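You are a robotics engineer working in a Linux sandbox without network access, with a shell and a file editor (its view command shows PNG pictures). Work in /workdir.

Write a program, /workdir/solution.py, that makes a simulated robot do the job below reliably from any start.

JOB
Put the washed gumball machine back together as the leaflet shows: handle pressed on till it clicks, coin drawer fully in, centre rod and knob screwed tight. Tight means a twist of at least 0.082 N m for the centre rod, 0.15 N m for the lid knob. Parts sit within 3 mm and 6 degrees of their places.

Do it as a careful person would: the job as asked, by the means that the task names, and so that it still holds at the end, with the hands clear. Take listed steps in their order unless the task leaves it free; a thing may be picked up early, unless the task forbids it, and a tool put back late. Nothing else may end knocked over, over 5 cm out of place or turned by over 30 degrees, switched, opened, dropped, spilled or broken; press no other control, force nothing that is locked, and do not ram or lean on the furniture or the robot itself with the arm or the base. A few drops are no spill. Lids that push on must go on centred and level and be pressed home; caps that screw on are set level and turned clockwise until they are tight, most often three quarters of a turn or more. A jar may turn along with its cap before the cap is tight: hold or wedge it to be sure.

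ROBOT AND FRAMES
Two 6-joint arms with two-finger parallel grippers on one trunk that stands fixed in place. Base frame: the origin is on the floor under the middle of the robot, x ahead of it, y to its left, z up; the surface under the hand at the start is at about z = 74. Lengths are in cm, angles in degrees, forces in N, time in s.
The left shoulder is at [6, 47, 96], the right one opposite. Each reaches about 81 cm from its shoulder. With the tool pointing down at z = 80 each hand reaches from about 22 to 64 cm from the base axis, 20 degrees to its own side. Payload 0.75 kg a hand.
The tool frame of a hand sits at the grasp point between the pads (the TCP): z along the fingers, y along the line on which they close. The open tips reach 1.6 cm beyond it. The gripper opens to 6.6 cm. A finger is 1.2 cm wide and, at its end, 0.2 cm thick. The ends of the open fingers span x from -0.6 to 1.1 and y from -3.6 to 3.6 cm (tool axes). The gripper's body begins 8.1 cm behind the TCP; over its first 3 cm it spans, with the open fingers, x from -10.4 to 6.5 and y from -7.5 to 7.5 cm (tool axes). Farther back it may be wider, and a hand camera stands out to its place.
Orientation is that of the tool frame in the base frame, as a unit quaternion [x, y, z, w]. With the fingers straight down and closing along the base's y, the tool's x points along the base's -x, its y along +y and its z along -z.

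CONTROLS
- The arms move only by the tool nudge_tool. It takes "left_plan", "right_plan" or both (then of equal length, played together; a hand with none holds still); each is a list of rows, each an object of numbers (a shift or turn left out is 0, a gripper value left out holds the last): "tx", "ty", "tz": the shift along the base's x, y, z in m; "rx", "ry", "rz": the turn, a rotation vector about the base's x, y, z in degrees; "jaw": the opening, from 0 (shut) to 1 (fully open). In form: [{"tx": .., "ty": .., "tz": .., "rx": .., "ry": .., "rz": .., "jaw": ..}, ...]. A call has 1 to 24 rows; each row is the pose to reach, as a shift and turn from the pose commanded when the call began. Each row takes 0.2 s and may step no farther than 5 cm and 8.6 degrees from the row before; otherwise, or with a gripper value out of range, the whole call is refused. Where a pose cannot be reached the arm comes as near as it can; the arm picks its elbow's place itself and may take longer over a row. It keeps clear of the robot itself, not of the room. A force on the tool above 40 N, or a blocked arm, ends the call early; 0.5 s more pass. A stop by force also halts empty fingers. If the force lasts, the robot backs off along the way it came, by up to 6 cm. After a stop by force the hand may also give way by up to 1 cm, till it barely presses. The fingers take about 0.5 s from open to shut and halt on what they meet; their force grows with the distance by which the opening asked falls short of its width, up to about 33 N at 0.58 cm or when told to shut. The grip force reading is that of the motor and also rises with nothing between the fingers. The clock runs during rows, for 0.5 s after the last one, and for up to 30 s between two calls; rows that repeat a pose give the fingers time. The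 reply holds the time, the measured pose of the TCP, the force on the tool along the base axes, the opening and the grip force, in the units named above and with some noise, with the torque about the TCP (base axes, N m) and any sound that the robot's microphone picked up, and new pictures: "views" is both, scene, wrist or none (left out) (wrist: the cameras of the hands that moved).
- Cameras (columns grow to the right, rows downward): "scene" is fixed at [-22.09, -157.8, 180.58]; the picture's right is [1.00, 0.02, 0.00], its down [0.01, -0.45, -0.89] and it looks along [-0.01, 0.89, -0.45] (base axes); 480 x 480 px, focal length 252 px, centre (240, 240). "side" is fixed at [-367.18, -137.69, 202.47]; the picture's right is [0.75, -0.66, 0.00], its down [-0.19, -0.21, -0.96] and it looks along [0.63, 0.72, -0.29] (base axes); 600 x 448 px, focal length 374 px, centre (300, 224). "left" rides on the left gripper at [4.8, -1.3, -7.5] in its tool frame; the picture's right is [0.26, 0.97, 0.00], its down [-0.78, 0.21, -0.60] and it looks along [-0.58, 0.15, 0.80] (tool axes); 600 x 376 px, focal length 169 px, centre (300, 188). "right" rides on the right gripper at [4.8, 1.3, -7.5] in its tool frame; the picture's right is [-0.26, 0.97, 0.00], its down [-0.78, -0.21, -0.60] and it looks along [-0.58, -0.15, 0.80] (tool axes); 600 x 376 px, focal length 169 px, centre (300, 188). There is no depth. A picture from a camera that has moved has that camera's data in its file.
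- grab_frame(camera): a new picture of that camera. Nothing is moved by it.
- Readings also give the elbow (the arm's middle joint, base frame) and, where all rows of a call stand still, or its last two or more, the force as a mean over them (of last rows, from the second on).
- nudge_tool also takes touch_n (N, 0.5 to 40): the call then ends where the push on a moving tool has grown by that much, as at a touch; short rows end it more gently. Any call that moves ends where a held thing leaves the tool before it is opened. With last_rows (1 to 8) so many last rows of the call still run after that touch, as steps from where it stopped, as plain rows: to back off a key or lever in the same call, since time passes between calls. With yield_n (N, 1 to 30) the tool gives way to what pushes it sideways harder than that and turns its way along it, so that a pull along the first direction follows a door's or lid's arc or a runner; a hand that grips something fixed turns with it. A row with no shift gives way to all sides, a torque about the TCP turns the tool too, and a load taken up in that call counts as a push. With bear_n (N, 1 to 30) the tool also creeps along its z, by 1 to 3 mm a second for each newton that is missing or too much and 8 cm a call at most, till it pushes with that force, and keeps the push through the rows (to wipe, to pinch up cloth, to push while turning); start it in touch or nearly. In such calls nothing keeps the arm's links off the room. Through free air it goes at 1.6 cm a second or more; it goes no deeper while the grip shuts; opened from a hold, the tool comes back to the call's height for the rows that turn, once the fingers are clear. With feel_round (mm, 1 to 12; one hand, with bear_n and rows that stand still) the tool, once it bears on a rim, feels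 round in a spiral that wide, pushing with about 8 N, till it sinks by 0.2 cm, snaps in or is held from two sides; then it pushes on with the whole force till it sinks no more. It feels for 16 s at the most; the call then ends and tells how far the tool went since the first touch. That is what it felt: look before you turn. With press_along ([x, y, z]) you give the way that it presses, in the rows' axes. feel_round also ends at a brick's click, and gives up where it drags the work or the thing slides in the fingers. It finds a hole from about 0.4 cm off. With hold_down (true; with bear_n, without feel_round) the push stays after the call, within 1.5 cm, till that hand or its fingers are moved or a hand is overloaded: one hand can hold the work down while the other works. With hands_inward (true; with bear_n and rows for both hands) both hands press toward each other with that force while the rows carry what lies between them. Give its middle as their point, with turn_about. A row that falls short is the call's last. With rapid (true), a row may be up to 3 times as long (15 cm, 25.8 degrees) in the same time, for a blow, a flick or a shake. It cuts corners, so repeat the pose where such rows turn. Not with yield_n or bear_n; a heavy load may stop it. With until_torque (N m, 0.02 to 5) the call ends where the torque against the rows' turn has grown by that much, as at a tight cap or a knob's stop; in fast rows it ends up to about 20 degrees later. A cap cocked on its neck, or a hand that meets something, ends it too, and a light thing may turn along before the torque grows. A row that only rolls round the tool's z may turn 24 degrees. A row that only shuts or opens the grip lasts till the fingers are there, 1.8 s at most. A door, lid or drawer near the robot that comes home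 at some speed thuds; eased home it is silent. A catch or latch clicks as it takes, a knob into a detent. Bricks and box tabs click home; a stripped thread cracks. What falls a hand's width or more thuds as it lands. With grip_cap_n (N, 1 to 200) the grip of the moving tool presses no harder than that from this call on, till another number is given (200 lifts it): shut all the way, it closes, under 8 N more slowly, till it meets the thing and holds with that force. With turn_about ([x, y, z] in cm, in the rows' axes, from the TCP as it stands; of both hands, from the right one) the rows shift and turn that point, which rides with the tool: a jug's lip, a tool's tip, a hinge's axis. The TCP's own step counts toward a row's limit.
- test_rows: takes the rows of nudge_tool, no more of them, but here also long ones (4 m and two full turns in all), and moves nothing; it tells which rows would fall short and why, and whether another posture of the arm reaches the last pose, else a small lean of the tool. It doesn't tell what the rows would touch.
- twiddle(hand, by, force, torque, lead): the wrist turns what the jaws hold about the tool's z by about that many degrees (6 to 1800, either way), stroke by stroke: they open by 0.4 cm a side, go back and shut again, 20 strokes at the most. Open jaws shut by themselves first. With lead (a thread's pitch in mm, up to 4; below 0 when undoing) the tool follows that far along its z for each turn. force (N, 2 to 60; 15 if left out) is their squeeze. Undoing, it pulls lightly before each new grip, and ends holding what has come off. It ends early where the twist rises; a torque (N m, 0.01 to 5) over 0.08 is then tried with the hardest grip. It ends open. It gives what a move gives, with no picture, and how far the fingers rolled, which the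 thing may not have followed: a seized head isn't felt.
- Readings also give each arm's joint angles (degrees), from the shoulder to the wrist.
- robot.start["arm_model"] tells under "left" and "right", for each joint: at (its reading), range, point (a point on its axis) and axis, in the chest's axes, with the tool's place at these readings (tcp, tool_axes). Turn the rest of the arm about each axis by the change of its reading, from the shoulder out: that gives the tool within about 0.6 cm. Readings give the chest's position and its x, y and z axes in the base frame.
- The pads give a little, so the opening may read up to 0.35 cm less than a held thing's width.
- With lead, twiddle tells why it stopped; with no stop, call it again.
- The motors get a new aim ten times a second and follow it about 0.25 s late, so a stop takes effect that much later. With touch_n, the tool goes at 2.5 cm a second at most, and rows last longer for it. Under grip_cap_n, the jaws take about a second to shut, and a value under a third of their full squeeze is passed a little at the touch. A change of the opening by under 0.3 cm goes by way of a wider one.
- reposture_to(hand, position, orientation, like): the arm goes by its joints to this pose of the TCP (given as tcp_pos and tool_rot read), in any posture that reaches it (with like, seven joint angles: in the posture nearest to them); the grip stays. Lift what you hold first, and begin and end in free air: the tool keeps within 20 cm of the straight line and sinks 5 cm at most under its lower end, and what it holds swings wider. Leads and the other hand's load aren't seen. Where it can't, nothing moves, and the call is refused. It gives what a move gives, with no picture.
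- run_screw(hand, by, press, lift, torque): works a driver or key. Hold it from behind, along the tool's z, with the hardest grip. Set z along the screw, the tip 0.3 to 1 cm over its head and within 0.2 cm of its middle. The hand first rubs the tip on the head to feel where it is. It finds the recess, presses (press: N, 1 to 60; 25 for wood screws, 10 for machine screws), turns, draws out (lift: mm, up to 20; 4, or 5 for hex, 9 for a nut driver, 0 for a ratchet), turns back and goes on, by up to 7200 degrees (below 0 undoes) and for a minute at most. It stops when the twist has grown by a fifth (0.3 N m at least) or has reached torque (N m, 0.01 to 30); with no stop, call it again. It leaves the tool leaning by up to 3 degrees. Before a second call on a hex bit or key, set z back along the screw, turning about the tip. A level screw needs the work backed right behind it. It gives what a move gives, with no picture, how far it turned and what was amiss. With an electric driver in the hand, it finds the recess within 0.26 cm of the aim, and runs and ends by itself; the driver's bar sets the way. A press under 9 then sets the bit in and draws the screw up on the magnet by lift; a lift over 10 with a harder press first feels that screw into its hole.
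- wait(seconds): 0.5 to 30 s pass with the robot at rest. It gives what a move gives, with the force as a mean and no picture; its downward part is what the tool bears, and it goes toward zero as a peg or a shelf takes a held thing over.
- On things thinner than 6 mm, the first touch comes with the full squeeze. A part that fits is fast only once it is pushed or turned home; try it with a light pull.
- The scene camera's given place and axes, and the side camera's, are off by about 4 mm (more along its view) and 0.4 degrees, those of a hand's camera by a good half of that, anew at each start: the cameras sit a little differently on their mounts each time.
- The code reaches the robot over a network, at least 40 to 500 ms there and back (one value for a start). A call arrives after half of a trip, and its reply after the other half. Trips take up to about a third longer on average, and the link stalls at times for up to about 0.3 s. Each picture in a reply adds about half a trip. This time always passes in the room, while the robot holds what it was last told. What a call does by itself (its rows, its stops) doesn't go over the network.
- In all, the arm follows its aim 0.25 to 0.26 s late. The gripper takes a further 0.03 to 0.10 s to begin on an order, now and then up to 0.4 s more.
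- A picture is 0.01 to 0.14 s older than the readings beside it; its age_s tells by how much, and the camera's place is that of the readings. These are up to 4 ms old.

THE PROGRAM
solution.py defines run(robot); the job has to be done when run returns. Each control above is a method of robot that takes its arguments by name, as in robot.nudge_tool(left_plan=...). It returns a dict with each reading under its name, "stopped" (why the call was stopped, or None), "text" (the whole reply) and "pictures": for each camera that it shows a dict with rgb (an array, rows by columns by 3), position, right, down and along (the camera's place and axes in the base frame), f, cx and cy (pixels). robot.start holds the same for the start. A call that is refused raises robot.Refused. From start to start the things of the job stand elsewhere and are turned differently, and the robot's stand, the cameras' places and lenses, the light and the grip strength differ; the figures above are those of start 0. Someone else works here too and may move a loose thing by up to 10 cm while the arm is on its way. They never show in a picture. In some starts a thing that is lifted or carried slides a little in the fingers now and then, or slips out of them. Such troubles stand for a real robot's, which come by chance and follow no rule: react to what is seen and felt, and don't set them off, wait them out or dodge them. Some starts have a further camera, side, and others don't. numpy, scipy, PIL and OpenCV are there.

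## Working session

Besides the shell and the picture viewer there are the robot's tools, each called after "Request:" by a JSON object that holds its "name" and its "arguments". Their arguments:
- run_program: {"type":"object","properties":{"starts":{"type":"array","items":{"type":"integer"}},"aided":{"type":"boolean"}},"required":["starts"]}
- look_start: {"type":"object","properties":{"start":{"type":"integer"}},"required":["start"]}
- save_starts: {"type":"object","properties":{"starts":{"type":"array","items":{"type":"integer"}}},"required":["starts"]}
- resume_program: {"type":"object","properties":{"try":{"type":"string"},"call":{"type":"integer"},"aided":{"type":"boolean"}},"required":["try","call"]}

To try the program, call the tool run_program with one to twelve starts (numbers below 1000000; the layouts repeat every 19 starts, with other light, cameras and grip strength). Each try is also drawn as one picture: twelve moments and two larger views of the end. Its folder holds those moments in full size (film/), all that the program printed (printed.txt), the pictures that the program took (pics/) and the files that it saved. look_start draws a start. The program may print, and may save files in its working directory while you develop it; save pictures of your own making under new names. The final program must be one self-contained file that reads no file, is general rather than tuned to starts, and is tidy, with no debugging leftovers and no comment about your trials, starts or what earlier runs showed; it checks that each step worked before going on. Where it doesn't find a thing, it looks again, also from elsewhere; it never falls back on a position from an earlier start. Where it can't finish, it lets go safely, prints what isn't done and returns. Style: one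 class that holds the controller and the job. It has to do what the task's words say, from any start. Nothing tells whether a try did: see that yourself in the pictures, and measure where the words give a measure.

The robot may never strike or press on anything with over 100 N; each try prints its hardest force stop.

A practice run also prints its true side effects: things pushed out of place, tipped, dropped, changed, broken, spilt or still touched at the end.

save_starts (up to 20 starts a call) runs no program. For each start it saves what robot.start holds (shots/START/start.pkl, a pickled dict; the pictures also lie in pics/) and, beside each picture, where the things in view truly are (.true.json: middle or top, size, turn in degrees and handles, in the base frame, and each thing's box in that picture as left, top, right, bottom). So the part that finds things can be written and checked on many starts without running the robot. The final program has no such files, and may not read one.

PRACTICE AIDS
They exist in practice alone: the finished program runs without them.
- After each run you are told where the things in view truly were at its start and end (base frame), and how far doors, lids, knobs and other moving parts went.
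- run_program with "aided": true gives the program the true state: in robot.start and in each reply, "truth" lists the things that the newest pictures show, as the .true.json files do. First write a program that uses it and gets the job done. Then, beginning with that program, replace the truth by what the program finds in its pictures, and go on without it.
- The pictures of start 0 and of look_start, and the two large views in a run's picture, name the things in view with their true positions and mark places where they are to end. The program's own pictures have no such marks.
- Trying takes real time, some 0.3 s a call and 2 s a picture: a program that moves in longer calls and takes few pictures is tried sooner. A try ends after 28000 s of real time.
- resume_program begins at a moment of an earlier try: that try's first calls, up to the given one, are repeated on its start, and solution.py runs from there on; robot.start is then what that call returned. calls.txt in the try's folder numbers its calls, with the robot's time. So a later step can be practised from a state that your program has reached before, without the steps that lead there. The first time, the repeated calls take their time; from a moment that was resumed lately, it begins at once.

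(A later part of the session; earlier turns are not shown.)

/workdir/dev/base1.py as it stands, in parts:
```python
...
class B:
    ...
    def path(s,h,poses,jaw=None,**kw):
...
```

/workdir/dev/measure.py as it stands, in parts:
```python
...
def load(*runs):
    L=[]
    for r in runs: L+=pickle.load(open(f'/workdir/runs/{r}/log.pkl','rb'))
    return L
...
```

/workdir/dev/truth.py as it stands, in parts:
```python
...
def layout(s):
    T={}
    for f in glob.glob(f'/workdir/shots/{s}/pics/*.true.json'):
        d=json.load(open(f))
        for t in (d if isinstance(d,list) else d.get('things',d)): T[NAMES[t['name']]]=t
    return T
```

```bash
cd /workdir && cat dev/devbase.py dev/common.py dev/x4.py dev/mk.sh dev/n.sh dev/sc.sh dev/pics.py dev/lib.py dev/sub.py dev/truth.py
```

```text
# ======== development only
import pickle, sys, time, traceback
np.set_printoptions(precision=2, suppress=True, linewidth=220)
NAMES={'gumball machine body':'body','coin drawer':'drawer','gumball chute':'chute','coin plate':'plate','turning handle':'handle','dispensing wheel':'wheel','baffle plate':'baffle','centre rod':'rod','globe ring':'ring','gumball globe':'globe','globe lid':'lid','lid knob':'knob','rod rest':'rest','leaflet':'leaflet'}
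_LOG=[]; _REC=[]; _WR=[]; _OUT=[]; _DEV=SimpleNamespace(me=None,calls=0,truth={},pics=0)
def note(*a):
    me=_DEV.me
    _OUT.append('[%d c%d p%d] '%(me.reply['time_s'] if me and hasattr(me,'reply') else 0,_DEV.calls,_DEV.pics)+' '.join(('%.2f'%x if isinstance(x,(float,np.floating)) else str(x)) for x in a))
def true_pose(t):
    n=NAMES.get(t['name'],t['name'])
    return pose((t['centre'][0],t['centre'][1],t['foot_top_z'][0]))@spin(Z,t['yaw'])@shift(0,.4*(n=='body'))
class Spy:
    def __init__(s,robot): s.r=robot; s.start=robot.start; s.Refused=robot.Refused; s.keep(robot.start)
    def keep(s,r):
        for t in r.get('truth') or []: _DEV.truth[NAMES.get(t['name'],t['name'])]=t
        _DEV.now={NAMES.get(t['name'],t['name']):t for t in r.get('truth') or []}
    def __getattr__(s,k):
        def f(*a,**kw):
            _DEV.calls+=1
            r=getattr(s.r,k)(*a,**kw)
            if k=='grab_frame':
                s.keep(r); _DEV.pics+=1; _DEV.rgb=r['pictures'][kw['camera']]
            extra=[l for l in r['text'].split('\n') if l and not l.startswith(('time_s','left_','right_','chest','left joints','right joints','truth','stops so far'))]
            if k!='grab_frame' and (extra or r['stopped']): note('  <%s>'%k,(' / '.join(extra) or r['stopped']).replace('(the readings are from after the stop)','')[:300])
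            return r
        return f
_fit=fit
def fit(view,model,expected,doubt,blockers=NO_FACES):
    t=time.process_time(); f=_fit(view,model,expected,doubt,blockers)
    me=_DEV.me; name=next((k for k,p in PARTS.items() if p.model is model),'machine' if model is getattr(me,'machine',None) else 'other')
    if hasattr(view,'entry'):
        view.entry['fits'].append(dict(name=name,fitted=list(me.fitted),expected=expected,doubt=doubt,seen=f.seen,score=f.worth,worth=f.worth,evidence=f.evidence,blockers=blockers.astype('f2'),uv=edges_in(view,model,f.seen,blockers).uv.astype('f4'),knowledge=f.knowledge))
    note('   fit',name,'pic',getattr(view,'number',-1),'score',f.worth,'weight',f.weight,'share',f.share,'off',step_between(expected,f.seen),'sd',np.sqrt(np.diag(doubt)).round(1))
    return f
class Dev(Assembler):
    def __init__(self,robot):
        _DEV.me=self; super().__init__(robot)
    def picture(self,arm):
        view=super().picture(arm); view.number=len(_LOG)
        view.entry=dict(side=arm.side,rgb=cv2.imencode('.png',_DEV.rgb['rgb'])[1],f=view.focal,centre=view.centre,read=view.read,gap=arm.gap,mount=self.mount(arm),camera=self.camera(view),truth=_DEV.now,fits=[],held=arm.held,hold=getattr(arm,'hold',None),call=_DEV.calls,lead=arm.aim-arm.read)
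        _LOG.append(view.entry); return view
    def learn_friction(self,arm,way,shortfall,distance):
        _REC.append(dict(side=arm.side,way=way,short=shortfall,dist=distance,read=arm.read,fr=arm.friction.copy(),g=gravity_loads(arm.side,arm.read),held=arm.held)); super().learn_friction(arm,way,shortfall,distance)
    def send(self,arm,*a,**k):
        ok=super().send(arm,*a,**k); _WR.append(dict(side=arm.side,aim=arm.aim,read=arm.read,known=arm.aim_known,F=self.reply[arm.side+'_contact_force'],M=self.reply[arm.side+'_moment'],held=arm.held,ok=ok,call=_DEV.calls)); return ok
    def offset(self,fit):
        o=super().offset(fit); note('     offset',sys._getframe(1).f_code.co_name,o,rotvec(inverse(fit.body)@self.tool(fit.arm)@fit.arm.hold@inverse(fit.seat)).round(1),(np.array(self.reply[fit.arm.side+'_contact_force'])@fit.body[:3,:3]).round(0)); return o
    def from_truth(self):
        for n,t in _DEV.truth.items():
            if n in PARTS and n not in self.spots: self.new_spot(n,true_pose(t),(.5,.5,4),lie=shift(z=.9*(n=='rod')))
    def tell(self,*names):
        for n in names:
            t=_DEV.now.get(n)
            if t: note('   truth',n,t['centre'],'yaw',t['yaw'],'tilt',t['tilt'],t['foot_top_z'])
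def checkpoint(label,**extra):
    me=_DEV.me; note('CHECKPOINT',label,'call',_DEV.calls)
    pickle.dump((_DEV.calls,_DEV.truth,{k:v for k,v in me.__dict__.items() if k not in('robot','reply') and not callable(v)},extra),open('cp_%s.pkl'%label,'wb'))
def restore(robot,path):
    import glob
    me=Dev.__new__(Dev); _DEV.me=me; _DEV.calls,_DEV.truth,state,_DEV.extra=pickle.load(open(glob.glob('/workdir/runs/'+path+'.pkl')[0],'rb')); me.__dict__.update(state); me.robot=Spy(robot)
    if 'right_tcp_pos' in robot.start: me.take_readings(robot.start)
    else: me.take_readings(me.robot.wait(seconds=.5))
    return me
def dev_run(robot,job,resume=None):
    t0=time.time(); me=None
    try:
        me=restore(robot,resume) if resume else Dev(Spy(robot)); job(me)
    except Exception: note('EXC',' < '.join('%s:%d'%(f.name,f.lineno) for f in traceback.extract_tb(sys.exc_info()[2])[::-1]),repr(sys.exc_info()[1])); print('EXC',repr(sys.exc_info()[1]))
    note('real',time.time()-t0,'cpu',time.process_time())
    open('notes.txt','w').write('\n'.join(_OUT)+'\n')
    pickle.dump(dict(log=_LOG,rec=_REC,wr=_WR,state=me and {k:v for k,v in me.__dict__.items() if k not in('robot','machine','reply','survey') and not callable(v)}),open('log.pkl','wb'))
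def calibrate(me,arm,n=4):
    done=[]
    for k in range(n):
        q,eyes=me.viewpoints(arm,carry(me.where('body'),(0,0,5)),[19,24,32],[35,50,65,80],margin=4 if k<2 else 2.5)
        q=q[me.random.permutation(len(q))[:120]]
        seen,doubt=me.foresee(arm,me.readings_for(arm,q),'body')
        gain=np.log(np.linalg.det(np.eye(6)+np.linalg.inv(np.array([seen_from(s,READING_NOISE)+spread(.02,.1) for s in seen]))@doubt))
        cost=me.effort(arm,q)-(gain if k else 0)+.15*norm(seen[:,:3,3])+sum(5*(norm(q-d)<40) for d in done)
        done.append(q[cost.argmin()]); me.travel(arm,done[-1])
        v=me.picture(arm); me.from_truth(); me.measure(v,'body')
def begin(me):
    me.from_truth(); R,L=me.arms['right'],me.arms['left']
    me.backdrop=shift(max(me.where(n)[0,3] for n in me.spots)+9,0,74)@spin(Y,25)
    area(me); me.park(L); calibrate(me,R); me.park(R); calibrate(me,L); me.park(L)
    return R,L
def rel(me,arm,name,body):
    return step_between(body@PARTS[name].seat,me.tool(arm)@arm.hold)
def trel(name):
    b,t=_DEV.now.get('body'),_DEV.now.get(name)
    if b and t: note('      TRUE',name,'in body',carry(inverse(true_pose(b)),t['centre']),'yaw',wrap(t['yaw']-b['yaw']),'tilt',t['tilt'],'body',b['centre'],b['yaw'],b['tilt'])
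def area(me):
    me.ignored=[]; me.work_area=cv2.convexHull(np.array([me.where(n)[:2,3] for n in me.spots]+[(35,-15),(35,15)],np.float32))
def push(me,fit,stops):
    arm=fit.arm; h0=arm.hold
    for d in stops:
        me.slide(arm,me.aimed(fit,d),pace=.4,free=False); f=me.reply[arm.side+'_contact_force']; 
        me.review(fit); p=inverse(fit.body)@me.tool(arm)@arm.hold
        note('  at',d,'rel',p[:3,3]-fit.seat[:3,3],rotvec(p@inverse(fit.seat)).round(1),'F',(np.array(f)@fit.body[:3,:3]).round(0),'hold',step_between(h0,arm.hold).round(1)); trel(arm.held)
def done(me,name):
    me.fitted.append(name); me.machine=sampled(join(PARTS['body'].shape,*[placed(PARTS[n].seat,PARTS[n].shape) for n in me.fitted]),.4); checkpoint(name)
def got(me,name):
    for k in range(4):
        try: plan=me.fetch(name); me.present(plan); break
        except RuntimeError as e:
            note('TROUBLE',e,[a.gap for a in me.arms.values()])
            arm=[a for a in me.arms.values() if np.abs(me.angles(a)-PARKED).max()>9][0]
            if arm.held: raise
            me.reposture(arm,me.angles(arm)); me.grip(arm,3+arm.gap); me.slide(arm,me.tool(arm)@shift(z=-6)); me.picture(arm); me.tell(name); t=_DEV.truth[name]
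            if t['tilt']>5: raise
            me.new_spot(name,true_pose(t),(.5,.5,4))
    note(name,plan.arm.side,plan.cost,'gap',plan.arm.gap,'hold',step_between(inverse(plan.grasp.tool),plan.arm.hold)); return plan
def roll(me,plan,deg,press=.15):
    arm=plan.arm; T=me.tool(arm); A=plan.axis
    path=[me.angles(arm)]
    for a in np.linspace(0,deg,int(abs(deg)/6)+2)[1:]: path.append(posture_near(arm.side,A@spin(Z,-plan.turned-a)@inverse(A)@plan.T0,path[-1]))
    plan.turned+=deg; rd=me.readings_for(arm,np.array(path[1:])); aims=rd+me.slack(arm,rd)
    me.send(arm,np.r_[aims,aims[-1:],aims[-1:],aims[-1:]])
    return np.array(me.reply[arm.side+'_moment'])@me.tool(arm)[:3,2]
def screwtest(me,plan,over):
    arm=plan.arm; name=plan.name; plan.axis=me.tool(arm)@arm.hold; plan.axis=pose(plan.axis[:3,3]); plan.T0=shift(z=-.2)@me.tool(arm); plan.turned=0; s=SIDES[arm.side]
    def go(deg,cap):
        if s*arm.read[5]+deg>160:
            arm.held=None; me.grip(arm,arm.gap+1.2); m=roll(me,plan,-240); note('back',m,arm.read); me.grip(arm,0,cap); arm.held=name
        m=roll(me,plan,deg); r=me.robot.wait(seconds=1); m2=np.array(r[arm.side+'_moment'])@me.tool(arm)[:3,2]
        me.picture(arm); t=_DEV.now.get(name,{}); b=_DEV.now.get('body',{})
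        note('cap',cap,'turned',plan.turned,'M',m,m2,'lag',s*(arm.aim-arm.read)[5],'gap',arm.gap,'gf',me.reply[arm.side+'_grasp_force'],'yaw',t.get('yaw'),t.get('foot_top_z'),'body',b.get('yaw'),'rod',_DEV.now.get('rod',{}).get('yaw'),'z',me.tool(arm)[2,3]); return abs(m2)
    me.grip(arm,0,8); n=0
    for k in range(16):
        n+=go(60,8)>.13
        if n>1: break
    for cap in ((12,12,18,25,200,200) if over else (12,)):
        me.grip(arm,0,cap); go(35,cap)
    me.follow(arm,me.angles(arm)[None],free=False)
def job(me):
    R,L=begin(me); me.from_truth(); area(me); four=me.where('body')[0,3]<30
    def put(name,stops,spare=None):
        plan=got(me,name); me.enter(plan,plan.door.depth)
        if name=='wheel': me.enter(plan,2.0)
        push(me,plan,stops); me.let_go(plan.arm,spare); me.picture(plan.arm); trel(name); done(me,name)
    if me.where('body')[0,3]>40:
        me.bring_body(['drawer']); me.tell('body')
        put('drawer',[3,1,-.4])
        me.bring_body(['chute','plate','handle']); me.tell('body')
        put('chute',[6,3,.5,-.2]); put('plate',[3,1,-.2],.4); put('handle',[0,-.4,-.8,-1.2,-1.8])
    else:
        me.bring_body(['wheel']); me.tell('body')
        put('wheel',[-.2]); put('baffle',[-.2])
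        plan=got(me,'rod'); arm=plan.arm; me.enter(plan,plan.door.depth); push(me,plan,[-.1])
        screwtest(me,plan,four); me.let_go(arm,back=6); me.picture(arm); trel('rod'); done(me,'rod')
        for name,stops in (('ring',[3,.7,0,-.4]),('globe',[3,1,0,-.5]),('lid',[2,1.2,.5,0,-.5])):
            plan=got(me,name)
            if name=='lid': me.enter(plan,3)
            push(me,plan,stops); me.let_go(plan.arm); me.picture(plan.arm); trel(name)
            t=_DEV.now[name]; PARTS[name].seat[2,3]=t['foot_top_z'][0]-74; me.tell(name); done(me,name)
        plan=got(me,'knob'); arm=plan.arm; me.enter(plan,plan.door.depth); push(me,plan,[-.1])
        screwtest(me,plan,True); me.let_go(arm,back=6); me.picture(arm); me.tell('knob','lid','rod','globe','ring')
def run(robot): dev_run(robot,job)
#!/bin/bash
cd /workdir; cat src/[a-y]_*.py dev/devbase.py dev/common.py dev/$1.py > solution.py; python -c "import ast;ast.parse(open('solution.py').read())"
#!/bin/bash
# notes of a run; second argument: pattern to drop
d=$(ls -d /workdir/runs/$1* | head -1); grep -v -E "${2:-fit }" $d/notes.txt | sed -E 's/ +/ /g; s/\[ /[/g; s/ \]/]/g' | cut -c1-${3:-210}
#!/bin/bash
grep " fit " $(ls -d /workdir/runs/$1* | head -1)/notes.txt | awk '{printf "%s%s:%s ", substr($5,1,2),$7,substr($9,3)}'; echo
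# python dev/pics.py RUN ids... : overlays of the fits
exec(open('/workdir/dev/lib.py').read())
def overlay(e,zoom=None,gamma=.7,size=(600,376),dots=True):
    im=(255*(cv2.imdecode(e['rgb'],1)/255.)**gamma).astype('u1'); W,H=size
    fits=e['fits'] if zoom in(None,'all') else [f for f in e['fits'] if f['name']==zoom][-1:]
    u=np.concatenate([f['uv'] for f in fits]+[np.zeros((0,2))])
    c,s=np.array([300,188.]),W/600
    if zoom and len(u)>3:
        c=(u.min(0)+u.max(0))/2; s=min(6,(np.array(size)/((u.max(0)-u.min(0))*1.1+16)).min())
    im=cv2.warpAffine(im,np.array([[s,0,W/2-s*c[0]],[0,s,H/2-s*c[1]]]),size,flags=cv2.INTER_CUBIC)
    for k,f in enumerate(e['fits'] if dots else []):
        for q in f['uv']: cv2.circle(im,tuple(np.round((np.array(size)/2+s*(q-c))*16).astype(int).tolist()),10 if s<1.5 else 14,[(0,255,255),(0,255,0),(255,0,255),(255,255,0)][k%4],-1,cv2.LINE_AA,4)
    return im
def getlog(r): return pickle.load(open(glob.glob('/workdir/runs/'+r+'/log.pkl')[0],'rb'))
if __name__=='__main__':
    L=getlog(sys.argv[1])['log']; ids=[]; o=dict(zoom=None,cols=3,w=600,h=376,dots=1,gamma=.7)
    for a in sys.argv[2:]:
        if '=' in a: k,v=a.split('='); o[k]=v if k=='zoom' else eval(v)
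        elif '-' in a[1:]: ids+=range(int(a.split('-')[0]),int(a.split('-')[1])+1)
        else: ids.append(int(a))
    ids=[i for i in ids if i<len(L)]
    sheet([overlay(L[i],o['zoom'],o['gamma'],(o['w'],o['h']),o['dots']) for i in ids],'/tmp/a.png',o['cols'],1,False,labels=['%d %s '%(i,L[i]['side'][0])+' '.join('%s %.2f'%(f['name'],f['score']) for f in L[i]['fits']) for i in ids])
import sys,glob,pickle; sys.path.insert(0,'/workdir/dev')
for _f in sorted(glob.glob('/workdir/src/[a-e]_*.py')): exec(compile(open(_f).read(),_f,'exec'))
from show import sheet
np.set_printoptions(precision=2,suppress=True,linewidth=200)
def campose(p):
    u,_,vt=np.linalg.svd(np.c_[p['right'],p['down'],p['along']]); return pose(p['position'],u@vt)
def mkview(p):
    return SimpleNamespace(image=cv2.GaussianBlur(p['rgb'].astype('f4'),(0,0),.6),focal=p['f'],centre=np.array([p['cx'],p['cy']])-.5,mask=np.zeros(p['rgb'].shape[:2],'u1'))
def sub(f,a,b,c=1):
    f='/workdir/'+f; s=open(f).read(); assert a in s,(f,a[:70]); open(f,'w').write(s.replace(a,b,c))
def cut(f,a,b,new):
    f='/workdir/'+f; s=open(f).read(); i=s.index(a); j=s.index(b,i+1) if b else len(s); open(f,'w').write(s[:i]+new+s[j:])
import json,glob
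NAMES={'gumball machine body':'body','coin drawer':'drawer','gumball chute':'chute','coin plate':'plate','turning handle':'handle','dispensing wheel':'wheel','baffle plate':'baffle','centre rod':'rod','globe ring':'ring','gumball globe':'globe','globe lid':'lid','lid knob':'knob','rod rest':'rest','leaflet':'leaflet'}
def layout(s):
    T={}
    for f in glob.glob(f'/workdir/shots/{s}/pics/*.true.json'):
        d=json.load(open(f))
        for t in (d if isinstance(d,list) else d.get('things',d)): T[NAMES[t['name']]]=t
    return T
```

```bash
cd /workdir && cat dev/refit.py dev/m_globe2.py dev/plantest.py dev/fake.py dev/show.py; ls runs; ls shots shots/0 shots/0/pics
```

```text
# offline: joint fit of shape parameters and poses, on logged pictures
exec(open('/workdir/dev/pics.py').read().split("if __name__")[0])
def vw(e):
    rgb=cv2.imdecode(e['rgb'],1)
    v=SimpleNamespace(image=cv2.GaussianBlur(rgb.astype('f4'),(0,0),.6),focal=e['f'],centre=e['centre'],mask=np.zeros(rgb.shape[:2],'u1'),rgb=rgb,e=e)
    v.mask=finger_mask(v,e['mount'],e['gap']); return v
def views(run,name,ids=None):
    V=[]
    for i,e in enumerate(getlog(run)['log']):
        f=[f for f in e['fits'] if f['name']==name]
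        if f and (ids is None or i in ids): v=vw(e); v.T=v.T0=f[-1]['seen']; v.i=i; v.bl=NO_FACES; V.append(v)
    return V
def jointfit(build,par,free,V,spacing=.2,radii=(4,3,2,2,1.5,1.5),sig=.2,prior=spread(.3,3),contrast=3):
    par=dict(par); p0=dict(par); count=sampled(build(par),spacing)['count']; C=contrast; K=len(free); W=np.linalg.inv(prior)
    for R in radii:
        m=sampled(build(par),count,C); mk=[sampled(build({**par,k:par[k]+1e-3}),count) for k in free]
        n=K+6*len(V); H=np.zeros((n,n)); b=np.zeros(n); st=[]
        for vi,v in enumerate(V):
            sl=slice(K+6*vi,K+6*vi+6); H[sl,sl]+=W; b[sl]+=W@step_between(v.T,v.T0)
            e=edges_in(v,m,v.T,v.bl)
            if len(e.uv)<8: st.append(0); continue
            eye=inverse(v.T)[:3,3]; alluv=pixels(v,carry(v.T,outline(m,eye)[0])); i=np.array([norm(alluv-u).argmin() for u in e.uv])
            d,w=nearest_edges(v,e,R); J=np.zeros((len(i),n)); J[:,sl]=e.slope
            for k in range(K): J[:,k]=dot(pixels(v,carry(v.T,outline(mk[k],eye)[0][i]))-e.uv,e.normal)/1e-3
            J[np.abs(J).max(1)>400]=0; st.append((w*np.exp(-.5*(d/.7)**2))@e.weight/e.weight.sum())
            w=w*e.weight/(1+(d/(R*.35))**2)/.25; H+=J.T@(J*w[:,None]); b+=J.T@(w*d)
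        for k,key in enumerate(free): H[k,k]+=1/sig**2; b[k]+=(p0[key]-par[key])/sig**2
        x=np.linalg.solve(H,b); sd=np.sqrt(np.diag(np.linalg.inv(H)))
        for k,key in enumerate(free): par[key]+=x[k]
        for vi,v in enumerate(V): v.T=moved(v.T,x[K+6*vi:K+6*vi+6])
    print(' '.join('%s=%.3f(%.3f)'%(k,par[k],sd[i]) for i,k in enumerate(free))); print(' '.join('%d:%.2f'%(v.i,s) for v,s in zip(V,st)))
    return par
def show(model,V,cols=3,size=(600,500),gamma=.5,dots=(1,),extra=()):
    ims=[]
    for d in dots:
      for v in V:
        e=dict(v.e,fits=[dict(name='x',uv=edges_in(v,model,v.T,v.bl).uv)]); ims.append(overlay(e,'x',gamma,size,d))
    sheet(ims,'/tmp/a.png',cols,1,False,labels=[str(v.i) for d in dots for v in V])
def ortho(v,o,a,b,ra,rb,s=60,gamma=.7,grid=.5):
    A,B=np.meshgrid(np.arange(ra[0],ra[1],1/s),np.arange(rb[1],rb[0],-1/s))
    uv=pixels(v,carry(v.T,np.array(o)+A[...,None]*a+B[...,None]*b)).astype('f4')
    im=(255*(cv2.remap(v.rgb,uv[...,0],uv[...,1],cv2.INTER_CUBIC)/255.)**gamma).astype('u1')
    for x in np.arange(np.ceil(ra[0]/grid)*grid,ra[1],grid):
        for y in np.arange(np.ceil(rb[0]/grid)*grid,rb[1],grid): cv2.circle(im,(int((x-ra[0])*s),int((rb[1]-y)*s)),1,(0,255,255),-1)
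        cv2.putText(im,'%g'%x,(int((x-ra[0])*s)-8,im.shape[0]-3),0,.35,(255,255,0))
    for y in np.arange(np.ceil(rb[0]/grid)*grid,rb[1],grid): cv2.putText(im,'%g'%y,(0,int((rb[1]-y)*s)+4),0,.35,(255,255,0))
    return im
exec(open('/workdir/dev/refit.py').read())
ZS=(2,3.2,4.4,5.6,6.8,7.9)
def globe(p):
    o=np.array([(p['r0'],0),(p['r0'],p['z0'])]+[(p['a%d'%i],z) for i,z in enumerate(ZS)]+[(p['r1'],p['z1']),(p['r1'],10)])
    i=o-(p['t'],0); i[[0,1],0]=p['i0']; i[[-1,-2],0]=p['i1']
    e=lathe(np.r_[i[:1],o,i[::-1],o[:1]],crease=179)[1]; f=lathe(i)[1]
    return NO_FACES,np.r_[e[e[:,12]!=0],f[f[:,12]<0]]
par=dict(r0=4.8,z0=1.,z1=9.,r1=4.1,i1=3.8,i0=4.5,t=.3,**{'a%d'%i:r for i,r in enumerate((5.55,6.15,6.4,6.25,5.7,4.95))})
V=[]; m=sampled(globe(par),.3,1.3)
def add(v,T,name):
    f=fit(v,m,T,spread(.6,.6,.3,1.5,1.5,.1)); v.T=v.T0=f.seen; v.bl=NO_FACES; v.i=name; V.append(v); print(name,f.worth,step_between(T,f.seen))
L=pickle.load(open('/workdir/runs/005_start10/log.pkl','rb')); G=getlog('021_start4')['log']; H=getlog('021_start5')['log']
for k,(tag,h,p,t,l) in enumerate(L):
    if tag.startswith('gumball globe'):
        x=[x for x in t if x['name']=='gumball globe'][0]; e=dict([g for g in G if g['side']==h][0],rgb=cv2.imencode('.png',p['rgb'])[1],gap=6.6,f=p['f']); v=vw(e)
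        T=inverse(campose(p))@shift(x['centre'][0],x['centre'][1],74)
        f=max((fit(v,m,moved(T,np.r_[dx,dy,0,0,0,0]),spread(.6,.6,.5,2.5,2.5,.1)) for dx in(-1,0,1) for dy in (-1,0,1)),key=lambda f:f.evidence); add(v,f.seen,k)
for e,i in [(G[70],70),(G[71],71),(H[55],55),(H[53],53)]+[(H[i],i) for i in (30,31,32)]:
    if 'globe' in e['truth']:
        c=e['truth']['globe']['centre']; v=vw(e); T=inverse(e['camera'])@shift(c[0],c[1],74)
        if edges_in(v,m,T).share>.6 and norm(T[:3,3])<36: add(v,T,i)
par=jointfit(globe,par,list(par),V,.25,radii=(4,3,2.5,2,2,1.5,1.5,1.5),sig=.15,prior=spread(.4,1.5),contrast=1.3)
for v in V:
    v.e=dict(v.e,rgb=cv2.imencode('.png',np.clip((v.rgb.astype('f4')-np.median(look_up(v.rgb,edges_in(v,m,v.T).uv)))*3+110,0,255).astype('u1'))[1])
show(sampled(globe(par),.45,1.3),V[:6],3,(600,520),1)
# planning only, on the true layouts
import sys,time,pickle
src=''.join(open(f).read() for f in sorted(__import__('glob').glob('/workdir/src/[a-y]_*.py')))+open('/workdir/dev/devbase.py').read()+open('/workdir/dev/common.py').read()
exec(compile(src,'all','exec')); sys.path.insert(0,'/workdir/dev'); from truth import layout
class P(Assembler):
    def find_mount(s,arm,p): arm.given_tool=inverse(given_pose(p))@tool_at(arm.side,arm.read); arm.mount=inverse(arm.given_tool)
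    def move(s,name,plan):
        if not np.isfinite(plan.cost): raise RuntimeError('no move '+name)
        out.append('mv:%s(%s %.0f)'%(name,plan.arm.side[0],plan.cost)); s.new_spot(name,plan.target)
    def drag(s,plan): e=plan.way[-1]; out.append('DRAG(%s %.0f,%.0f,%.0f c%.0f)'%(plan.arm.side[0],e[0,3],e[1,3],heading(e),plan.cost)); s.new_spot('body',e)
    def pick(s,name,plan): out.append('%s:%s%.1f'%(name,plan.arm.side[0],plan.cost))
for n in eval(sys.argv[1]):
    t=time.time(); out=[]; me=P(SimpleNamespace(start=pickle.load(open(f'/workdir/shots/{n}/start.pkl','rb'))))
    T=layout(n)
    for k,v in T.items():
        if k in PARTS: me.new_spot(k,true_pose(v),lie=shift(z=.9*(k=='rod')))
    if 'rest' not in T: me.new_spot('rest',true_pose(T['rod']),lie=np.eye(4))
    me.backdrop=shift(max(me.where(n)[0,3] for n in me.spots)+9,0,74)@spin(Y,25); area(me); b=me.where('body'); out.append('(%.0f,%.0f,%.0f)'%(b[0,3],b[1,3],heading(b)))
    for names in (['drawer'],['chute','plate','handle'],['wheel','baffle','rod','ring','globe','lid','knob']):
        try: me.bring_body(names)
        except RuntimeError as e: out.append('!!'+str(e))
        for k in names:
            if k not in me.spots: continue
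            try: me.fetch(k)
            except RuntimeError as e: out.append('!!'+str(e))
            me.fitted.append(k)
    print(n,' '.join(out),'%.0fs'%(time.time()-t),flush=True)
# a kinematic stand-in for the robot, to catch slips in the code before a real try
import sys,pickle,os
src=open('/workdir/solution.py').read(); G={'__name__':'s'}; exec(compile(src,'solution.py','exec'),G); globals().update({k:v for k,v in G.items() if not k.startswith('__')})
sys.path.insert(0,'/workdir/dev'); from truth import layout
class Fake:
    class Refused(Exception): pass
    def __init__(s,n):
        s.start=pickle.load(open(f'/workdir/shots/{n}/start.pkl','rb')); s.start['truth']=list(layout(n).values())
        s.q={h:read_angles(h,s.start) for h in SIDES}; s.gap={h:6.6 for h in SIDES}; s.t=0
    def rep(s):
        r=dict(time_s=s.t,stopped=None,text='',truth=s.start['truth'])
        for h in SIDES:
            _,f,_,T=links(h,s.q[h]); r.update({h+'_tcp_pos':T[:3,3],h+'_tool_rot':Rotation.from_matrix(T[:3,:3]).as_quat(),h+'_elbow':f[:3,3],h+'_joint angles':np.insert(s.q[h],2,0),h+'_finger_gap':s.gap[h],h+'_contact_force':[0,0,0],h+'_moment':[0,0,0],h+'_grasp_force':0})
        return r
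    def nudge_tool(s,**kw):
        for h in SIDES:
            rows=kw.get(h+'_plan',[]); T0=last=tool_at(h,s.q[h]); assert len(rows)<=24
            for r in rows:
                T=pose(T0[:3,3]+100*np.array([r['tx'],r['ty'],r['tz']]),turn([r['rx'],r['ry'],r['rz']])@T0[:3,:3]); d=step_between(last,T); last=T
                assert norm(d[:3])<=5 and norm(d[3:])<=8.6,d
                s.q[h]=posture_near(h,T,s.q[h]); s.t+=.2
                if 'jaw' in r: s.gap[h]=r['jaw']*6.6
        return s.rep()
    def reposture_to(s,hand,position,orientation,like): s.q[hand]=np.delete(like,2); return s.rep()
    def grab_frame(s,camera): return dict(pictures=s.start['pictures'],text='',stopped=None,truth=s.start['truth'])
    def __getattr__(s,k): return lambda **kw:s.rep()
os.chdir('/tmp'); G['run'](Fake(int(sys.argv[1])))
import sys
from PIL import Image, ImageDraw
def sheet(files,out,cols=2,scale=1.5,rot=True,crop=None,labels=None):
    ims=[]
    for i,f in enumerate(files):
        im=Image.open(f).convert('RGB') if isinstance(f,str) else Image.fromarray(f)
        if rot: im=im.rotate(180)
        if crop: im=im.crop(crop)
        im=im.resize((int(im.width*scale),int(im.height*scale)),Image.BICUBIC)
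        ImageDraw.Draw(im).text((4,4),labels[i] if labels else (f.split('/')[-1] if isinstance(f,str) else str(i)),fill=(255,255,0))
        ims.append(im)
    w=max(i.width for i in ims);h=max(i.height for i in ims)
    rows=(len(ims)+cols-1)//cols
    S=Image.new('RGB',(w*cols,h*rows))
    for i,im in enumerate(ims): S.paste(im,((i%cols)*w,(i//cols)*h))
    S.save(out)
if __name__=='__main__':
    sheet(sys.argv[4:],sys.argv[1],int(sys.argv[2]),float(sys.argv[3]))
002_start4
003_start4
004_start4
005_start10
005_start5
005_start9
006_start17
007_start0
007_start1
007_start2
008_start0
008_start7
008_start9
009_start0
010_start0
010_start1
011_start0
012_start0
013_start0
014_start0
015_start0
016_start5
017_start5
018_start4
018_start5
019_start1
020_start4
020_start5
021_start16
021_start2
021_start4
021_start5
shots:
0
1
10
11
12
13
14
15
16
17
18
2
3
4
5
6
7
8
9

shots/0:
pics
start.pkl

shots/0/pics:
000_left.json
000_left.png
000_left.true.json
000_right.json
000_right.png
000_right.true.json
000_scene.json
000_scene.png
000_scene.true.json
000_side.json
000_side.png
000_side.true.json
```

View /workdir/start0/pics/000_right.png

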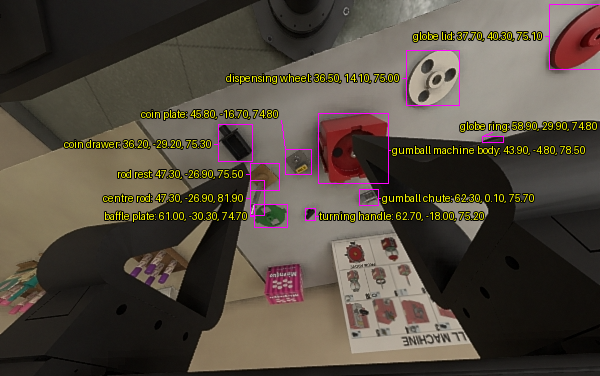

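```bash
cd /workdir && dev/n.sh 021_start4 | grep -A40 -E "\] rod " | cut -c1-190 | head -48; echo ------; dev/n.sh 021_start5 | grep -A40 -E "\] handle " | cut -c1-190
```

```text
[230 c125 p35] rod right 0.36 gap 1.11 hold [0.3 0.15 0.17 0.23 -0.35 -0.55]
[235 c128 p35] offset enter [-0.01 0.01 1.77] [-0. 0. -0.2] [-1. -3. -3.]
[237 c130 p36] offset enter [0.08 -0.03 1.19] [-0.1 -0.1 0.] [4. 7. -5.]
[240 c132 p37] at -0.10 rel [0.09 0.02 0.16] [-0.1 -0.1 -0.] F [-3. -4. 1.] hold [-0.1 -0. -0. -0.2 0.3 -0.]
[240 c132 p37] TRUE rod in body [0.23 0.09 15.2] yaw -180.00 tilt 0 body [30.0, -2.7, 78.5] -177.00 0
[245 c136 p38] cap 8 turned 60 M -0.06 -0.04 lag 0.61 gap 1.16 gf 9.50 yaw -56.00 [82.7, 96.7] body -177.00 rod -56.00 z 93.90
[250 c139 p39] cap 8 turned 120 M -0.01 -0.03 lag 0.30 gap 1.16 gf 9.60 yaw -116.00 [82.9, 96.9] body -177.00 rod -116.00 z 94.06
[255 c142 p40] cap 8 turned 180 M -0.05 -0.04 lag 0.20 gap 1.16 gf 10.00 yaw -176.00 [82.8, 96.8] body -177.00 rod -176.00 z 93.98
[260 c145 p41] cap 8 turned 240 M -0.07 -0.02 lag 0.23 gap 1.16 gf 9.30 yaw 124.00 [82.1, 96.1] body -177.00 rod 124.00 z 93.33
[266 c148 p42] cap 8 turned 300 M -0.03 -0.03 lag 0.47 gap 1.16 gf 9.30 yaw 64.00 [82.1, 96.1] body -177.00 rod 64.00 z 93.27
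[278 c151 p42] back 0.03 [62.75 31.41 69.98 -2. 78.41 -92.6]
[284 c155 p43] cap 8 turned 120 M -0.07 -0.02 lag 0.10 gap 1.19 gf 6.90 yaw 4.00 [82.1, 96.1] body -178.00 rod 4.00 z 93.33
[289 c158 p44] cap 8 turned 180 M -0.05 -0.05 lag 0.18 gap 1.19 gf 6.70 yaw -55.00 [82.1, 96.1] body -178.00 rod -55.00 z 93.36
[294 c161 p45] cap 8 turned 240 M 0.00 0.02 lag -0.02 gap 1.19 gf 7.10 yaw -116.00 [82.1, 96.1] body -178.00 rod -116.00 z 93.35
[299 c164 p46] cap 8 turned 300 M -0.06 0.00 lag 0.72 gap 1.19 gf 7.20 yaw -176.00 [82.1, 96.0] body -178.00 rod -176.00 z 93.31
[312 c167 p46] back 0.05 [62.73 31.46 69.73 -2. 78.5 -92.5]
[317 c171 p47] cap 8 turned 120 M -0.04 -0.08 lag 0.29 gap 1.15 gf 10.00 yaw 124.00 [82.1, 96.1] body -178.00 rod 124.00 z 93.21
[323 c174 p48] cap 8 turned 180 M 0.01 -0.01 lag 0.10 gap 1.15 gf 10.20 yaw 64.00 [82.1, 96.1] body -178.00 rod 64.00 z 93.13
[328 c177 p49] cap 8 turned 240 M -0.04 -0.06 lag 0.41 gap 1.15 gf 9.50 yaw 5.00 [82.0, 96.0] body -178.00 rod 5.00 z 93.05
[333 c180 p50] cap 8 turned 300 M -0.02 -0.04 lag 0.52 gap 1.15 gf 9.50 yaw -56.00 [82.0, 96.0] body -178.00 rod -56.00 z 93.03
[346 c183 p50] back 0.06 [62.81 31.23 69.96 -2.03 78.38 -92.36]
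[351 c187 p51] cap 8 turned 120 M -0.07 -0.08 lag -0.04 gap 1.17 gf 10.70 yaw -115.00 [82.1, 96.1] body -179.00 rod -115.00 z 93.32
[356 c190 p52] cap 8 turned 180 M -0.04 -0.03 lag -0.09 gap 1.17 gf 11.00 yaw -176.00 [82.1, 96.1] body -180.00 rod -176.00 z 93.29
[361 c193 p53] cap 8 turned 240 M -0.13 -0.07 lag 0.16 gap 1.17 gf 10.50 yaw 125.00 [81.9, 95.9] body -180.00 rod 125.00 z 93.19
[366 c197 p54] cap 12 turned 275 M -0.04 0.01 lag 0.00 gap 1.17 gf 10.50 yaw 89.00 [81.9, 95.9] body -180.00 rod 89.00 z 93.17
[371 c201 p55] cap 12 turned 310 M -0.06 -0.03 lag 0.06 gap 1.17 gf 10.50 yaw 54.00 [81.9, 95.9] body -180.00 rod 54.00 z 93.15
[386 c205 p55] back 0.04 [62.78 31.52 69.61 -2. 78.63 -82.29]
[390 c209 p56] cap 18 turned 105 M -0.08 -0.08 lag 0.23 gap 1.11 gf 16.40 yaw 19.00 [82.0, 96.1] body -180.00 rod 19.00 z 93.24
[395 c213 p57] cap 25 turned 140 M -0.10 -0.09 lag 0.65 gap 1.07 gf 30.30 yaw -15.00 [82.0, 96.1] body -180.00 rod -15.00 z 93.24
[400 c217 p58] cap 200 turned 175 M -0.02 -0.00 lag 0.04 gap 1.07 gf 31.20 yaw -51.00 [82.0, 96.0] body -179.00 rod -51.00 z 93.24
[405 c221 p59] cap 200 turned 210 M -0.02 -0.07 lag 0.40 gap 1.07 gf 30.50 yaw -86.00 [81.9, 95.9] body -179.00 rod -86.00 z 93.08
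[412 c225 p60] TRUE rod in body [0.01 -0. 14.9] yaw 93.00 tilt 0 body [30.2, -2.9, 78.5] -179.00 0
[412 c225 p60] CHECKPOINT rod call 225
[443 c240 p65] ring left 2.75 gap 1.10 hold [0.13 0.02 0.02 -0.87 0.95 -0.93]
[451 c243 p66] at 3 rel [-0.18 0.08 3.1] [0.2 -0. 1.3] F [-1. 2. -1.] hold [-0. -0. -0. 0.1 -0.3 -0.]
[451 c243 p66] TRUE ring in body [-0.09 0. 12.6] yaw 39.00 tilt 1 body [30.2, -2.9, 78.5] -179.00 0
[455 c245 p67] at 0.70 rel [-0.05 0.1 0.78] [-0.2 -0.2 -0.4] F [-2. 3. -1.] hold [0. -0. 0. 0. -0.2 -0.]
[455 c245 p67] TRUE ring in body [0.01 -0. 10.3] yaw 38.00 tilt 1 body [30.2, -2.9, 78.5] -179.00 0
[457 c247 p68] at 0 rel [-0.03 0.06 0.12] [-0.1 0.1 0.] F [-4. 6. -1.] hold [0. -0. 0. 0. -0.2 -0.]
[457 c247 p68] TRUE ring in body [0.01 -0.1 9.6] yaw 38.00 tilt 1 body [30.2, -2.9, 78.5] -179.00 0
[459 c249 p69] at -0.40 rel [-0.01 0.04 0.09] [0.5 0. -0.] F [3. -4. -0.] hold [0. -0. 0. 0. -0.2 -0.]
------
[469 c249 p66] handle right 1.53 gap 3.73 hold [0.12 -0.12 0.58 -8.25 -1.17 0.5]
[472 c251 p66] offset enter [0.02 -1.05 -0.01] [-0.3 0. -0.] [-2. -1. -2.]
[475 c253 p67] offset enter [-0.02 -0.53 -0.09] [-0.6 -0.2 0.5] [6. -5. -1.]
[477 c255 p68] at 0 rel [-0.05 -0.39 -0.12] [-0.2 -0.2 0.] F [5. -8. 1.] hold [-0. -0. -0. -0. -0. -0.]
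[477 c255 p68] TRUE handle in body [-0.12 -7.5 5.4] yaw 1.00 tilt 98 body [43.6, -10.9, 78.5] -89.00 0
[479 c257 p69] at -0.40 rel [-0.04 -0.41 -0.13] [-0.1 -0.1 0.8] F [0. -9. -1.] hold [-0. -0. -0. 0. -0. -0.]
[479 c257 p69] TRUE handle in body [-0.1 -7.5 5.4] yaw 3.00 tilt 98 body [43.7, -10.9, 78.5] -90.00 0
[482 c259 p70] at -0.80 rel [-0.05 -0.54 -0.16] [-0.1 0.3 1.7] F [6. -13. 2.] hold [-0. -0. -0. 0.1 -0. -0.]
[482 c259 p70] TRUE handle in body [-0.08 -7.5 5.4] yaw 3.00 tilt 98 body [44.0, -10.8, 78.5] -91.00 0
[485 c261 p71] at -1.20 rel [-0.04 -0.35 -0.12] [-1.1 -0.1 2.5] F [2. -12. 1.] hold [-0. -0. -0. 0.3 -0. -0.]
[485 c261 p71] TRUE handle in body [-0.03 -7.51 5.4] yaw 4.00 tilt 98 body [44.8, -10.6, 78.5] -93.00 0
[489 c263 p72] at -1.80 rel [-0.03 -0.37 -0.1] [-0.1 -0.1 2.5] F [9. -13. 2.] hold [-0. 0. -0. 0.7 -0. -0.]
[489 c263 p72] TRUE handle in body [-0.1 -7.52 5.4] yaw 3.00 tilt 98 body [45.9, -10.4, 78.5] -94.00 0
[493 c266 p73] TRUE handle in body [0.44 -13.8 0.7] yaw -7.00 tilt 97 body [45.9, -10.4, 78.5] -94.00 0
[493 c266 p73] CHECKPOINT handle call 266
[493 c266 p73] real 389.36 cpu 40.89
```

```bash
cd /workdir && cat shots/0/pics/000_right.true.json | python -c "
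import json,sys
d=json.load(sys.stdin)
for t in (d if isinstance(d,list) else d.get('things',d)): print(t)
" | cut -c1-330; python - <<'E'
import sys; sys.path.insert(0,'/workdir/dev')
from truth import layout
T=layout(0)
for k in ('globe','knob','leaflet'): print(T.get(k))
E
```

```text
{'name': 'gumball machine body', 'centre': [43.9, -4.8, 78.5], 'size': [11.0, 11.8, 9.0], 'yaw': -8.0, 'tilt': 0, 'foot_top_z': [74.0, 83.0], 'box': [318, 113, 388, 183]}
{'name': 'coin drawer', 'centre': [36.2, -29.2, 75.3], 'size': [8.1, 4.8, 2.7], 'yaw': -167.0, 'tilt': 0, 'foot_top_z': [74.0, 76.7], 'box': [218, 124, 252, 161]}
{'name': 'gumball chute', 'centre': [62.3, 0.1, 75.7], 'size': [5.0, 3.0, 3.4], 'yaw': 102.0, 'tilt': 0, 'foot_top_z': [74.0, 77.4], 'box': [359, 189, 378, 205]}
{'name': 'coin plate', 'centre': [45.8, -16.7, 74.8], 'size': [5.0, 4.8, 1.7], 'yaw': -74.0, 'tilt': 0, 'foot_top_z': [74.0, 75.7], 'box': [285, 149, 311, 174]}
{'name': 'dispensing wheel', 'centre': [36.5, 14.1, 75.0], 'size': [9.2, 9.2, 2.0], 'yaw': -152.0, 'tilt': 0, 'foot_top_z': [74.0, 76.0], 'box': [406, 50, 459, 105]}
{'name': 'baffle plate', 'centre': [61.0, -30.3, 74.7], 'size': [10.8, 9.2, 1.5], 'yaw': 98.0, 'tilt': 0, 'foot_top_z': [74.0, 75.5], 'box': [254, 204, 287, 227]}
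{'name': 'globe ring', 'centre': [58.9, 29.9, 74.8], 'size': [11.0, 11.0, 1.6], 'yaw': 136.0, 'tilt': 0, 'foot_top_z': [74.0, 75.6], 'box': [482, 136, 503, 142]}
{'name': 'gumball globe', 'centre': [55.9, 14.1, 79.0], 'size': [12.8, 12.8, 10.0], 'yaw': 1.0, 'tilt': 0, 'foot_top_z': [74.0, 84.0]}
{'name': 'globe lid', 'centre': [37.7, 40.3, 75.1], 'size': [9.1, 9.1, 2.3], 'yaw': 162.0, 'tilt': 0, 'foot_top_z': [74.0, 76.3], 'box': [549, 4, 600, 69]}
{'name': 'turning handle', 'centre': [62.7, -18.0, 75.2], 'size': [3.8, 1.4, 2.4], 'yaw': 129.0, 'tilt': 0, 'foot_top_z': [74.0, 76.4], 'box': [305, 208, 315, 220]}
{'name': 'centre rod', 'centre': [47.3, -26.9, 81.9], 'size': [1.2, 1.4, 14.0], 'yaw': -68.0, 'tilt': 0, 'foot_top_z': [74.9, 88.9], 'box': [250, 180, 264, 215]}
{'name': 'rod rest', 'centre': [47.3, -26.9, 75.5], 'size': [6.0, 6.0, 3.0], 'yaw': -68.0, 'tilt': 0, 'foot_top_z': [74.0, 77.0], 'box': [250, 163, 279, 190]}
{'name': 'gumball globe', 'centre': [55.9, 14.1, 79.0], 'size': [12.8, 12.8, 10.0], 'yaw': 1.0, 'tilt': 0, 'foot_top_z': [74.0, 84.0], 'box': [249, 178, 302, 233]}
None
None
```

```bash
cd /workdir && ls runs/021_start4 runs/018_start4; cat runs/021_start4/printed.txt | cut -c1-400 | head -30; dev/n.sh 018_start4 | grep -A30 -E "\] rod " | cut -c1-330 | head -30;  dev/n.sh 020_start4 | grep -A30 -E "\] rod " | cut -c1-330 | head -24
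```

```text
runs/018_start4:
calls.txt
cp_baffle.pkl
cp_wheel.pkl
film
film.png
log.pkl
notes.txt
pics
printed.txt
solution.py

runs/021_start4:
calls.txt
cp_baffle.pkl
cp_ring.pkl
cp_rod.pkl
cp_wheel.pkl
film
film.png
log.pkl
notes.txt
pics
printed.txt
solution.py
EXC UnboundLocalError("cannot access local variable 'plan' where it is not associated with a value")
[239 c123 p34] rod right 0.12 gap 1.11 hold [0.33 0.23 -0. 0.43 -0.66 -0.95]
[239 c123 p34] [[0.86 0.51 -0.01 0.75]
 [0.51 -0.86 0. -0.03]
 [-0.01 -0.01 -1. 11.]
 [0. 0. 0. 1.]]
[249 c129 p36] offset enter [-0. 0.01 2.31] [0.3 -0. 0.] [3. 5. -4.]
[252 c130 p36] offset enter [0.02 0.07 1.49] [0.1 -0. -0.] [2. 4. -6.]
[252 c131 p37] offset enter [0.06 0. 1.57] [-0.3 -0.4 -0.3] [2. 4. -6.]
[254 c133 p38] at 1 rel [0.02 0.03 1.17] [-0.1 0. -0.2] F [-2. -4. -1.] hold [0. 0. 0. 0. -0.1 -0.]
[254 c133 p38] TRUE rod in body [0.22 -0.01 15.7] yaw 120.00 tilt 0 body [29.7, -2.7, 78.5] -177.00 0
[256 c135 p39] at 0.60 rel [0.11 0.02 0.63] [-0.1 0. 0.2] F [-1. -2. -0.] hold [0. -0. 0. -0.1 -0.1 -0.]
[256 c135 p39] TRUE rod in body [0.32 -0.02 15.2] yaw 121.00 tilt 0 body [29.7, -2.7, 78.5] -177.00 0
[258 c137 p40] at 0.30 rel [-0.22 0.07 0.61] [-0.1 -0.1 -0.4] F [-2. -0. -0.] hold [0. -0.1 0. -0.4 0. -0.2]
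[258 c137 p40] TRUE rod in body [0.02 -0. 15.1] yaw 121.00 tilt 0 body [29.7, -2.7, 78.5] -177.00 0
[258 c138 p40] <twiddle> fingers rolled: 242.0 / strokes: 4
[322 c138 p40] 6.62 [-0.31 0.08 18.4]
[322 c139 p41] TRUE rod in body [0.03 -0. 15.1] yaw -120.00 tilt 0 body [29.6, -2.7, 78.5] -176.00 0
[322 c140 p41] <twiddle> stopped: the force on the tool changed by as much as was asked; the commanded pose is now the measured one / fingers rolled: 2.0 / strokes: 2
[388 c140 p41] 6.62 [-0.14 0.09 21.01]
[388 c141 p42] TRUE rod in body [0.03 -0. 15.1] yaw -121.00 tilt 0 body [29.6, -2.7, 78.5] -176.00 0
[388 c142 p42] <twiddle> fingers rolled: 3.0 / strokes: 3 / stopped: the arm has no room for the strokes
[420 c142 p42] 0.46 [-0.05 0.18 21.06]
[420 c143 p43] TRUE rod in body [-0.07 0.01 15.1] yaw -121.00 tilt 0 body [29.6, -2.7, 78.5] -176.00 0
[420 c144 p43] <nudge_tool> right hand out of reach, approached as far as the arm can: row 5 (row 5: joint 6 at its end (1 is at the shoulder); short by 1.3 cm and 1.0 degrees) / stopped in row 6 (right hand): 
[423 c145 p44] TRUE rod in body [-0.57 0.04 15.4] yaw -121.00 tilt 3 body [30.1, -3.1, 80.9] -176.00 3
[423 c145 p44] real 316.09 cpu 33.16
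[242 c128 p34] rod right 0.12 gap 1.11 hold [0.34 0.19 0.1 -0.05 -0.6 0.31]
[258 c138 p36] offset enter [-0.02 0. 1.75] [-0.2 0. -0.] [-1. -1. -1.]
[260 c140 p37] offset enter [0. -0. 1.06] [0. -0.1 -0.] [-1. -1. -3.]
[262 c142 p38] at 0.50 rel [-0.02 -0.03 0.53] [-0.2 0.1 0.] F [-3. -7. 1.] hold [-0. 0. 0. -0. 0. -0.]
[262 c142 p38] TRUE rod in body [0.22 -0.01 15.7] yaw 120.00 tilt 0 body [29.7, -2.7, 78.5] -177.00 0
[265 c144 p39] at -0.10 rel [-0.24 0.04 -0.] [0.1 0. -0.] F [6. 12. -7.] hold [0. -0. 0. -0.1 0.1 -0.]
[265 c144 p39] TRUE rod in body [0.02 -0. 15.1] yaw 120.00 tilt 0 body [29.7, -2.7, 78.5] -177.00 0
[265 c145 p39] <twiddle> fingers rolled: 243.0 / strokes: 5 / stopped: the arm has no room for the strokes
[307 c146 p40] TRUE rod in body [0.03 -0. 15.1] yaw -120.00 tilt 0 body [29.6, -2.7, 78.5] -176.00 0
[312 c150 p41] TRUE rod in body [0.03 -0. 15.1] yaw -121.00 tilt 0 body [29.6, -2.7, 78.5] -176.00 0
[312 c150 p41] CHECKPOINT rod call 150
[335 c160 p43] EXC take:1320 < pick:1325 < fetch:1395 < got:1557 < job:1576 < dev_run:1521 RuntimeError('the globe ring was missed')
[335 c160 p43] real 259.66 cpu 22.05
```

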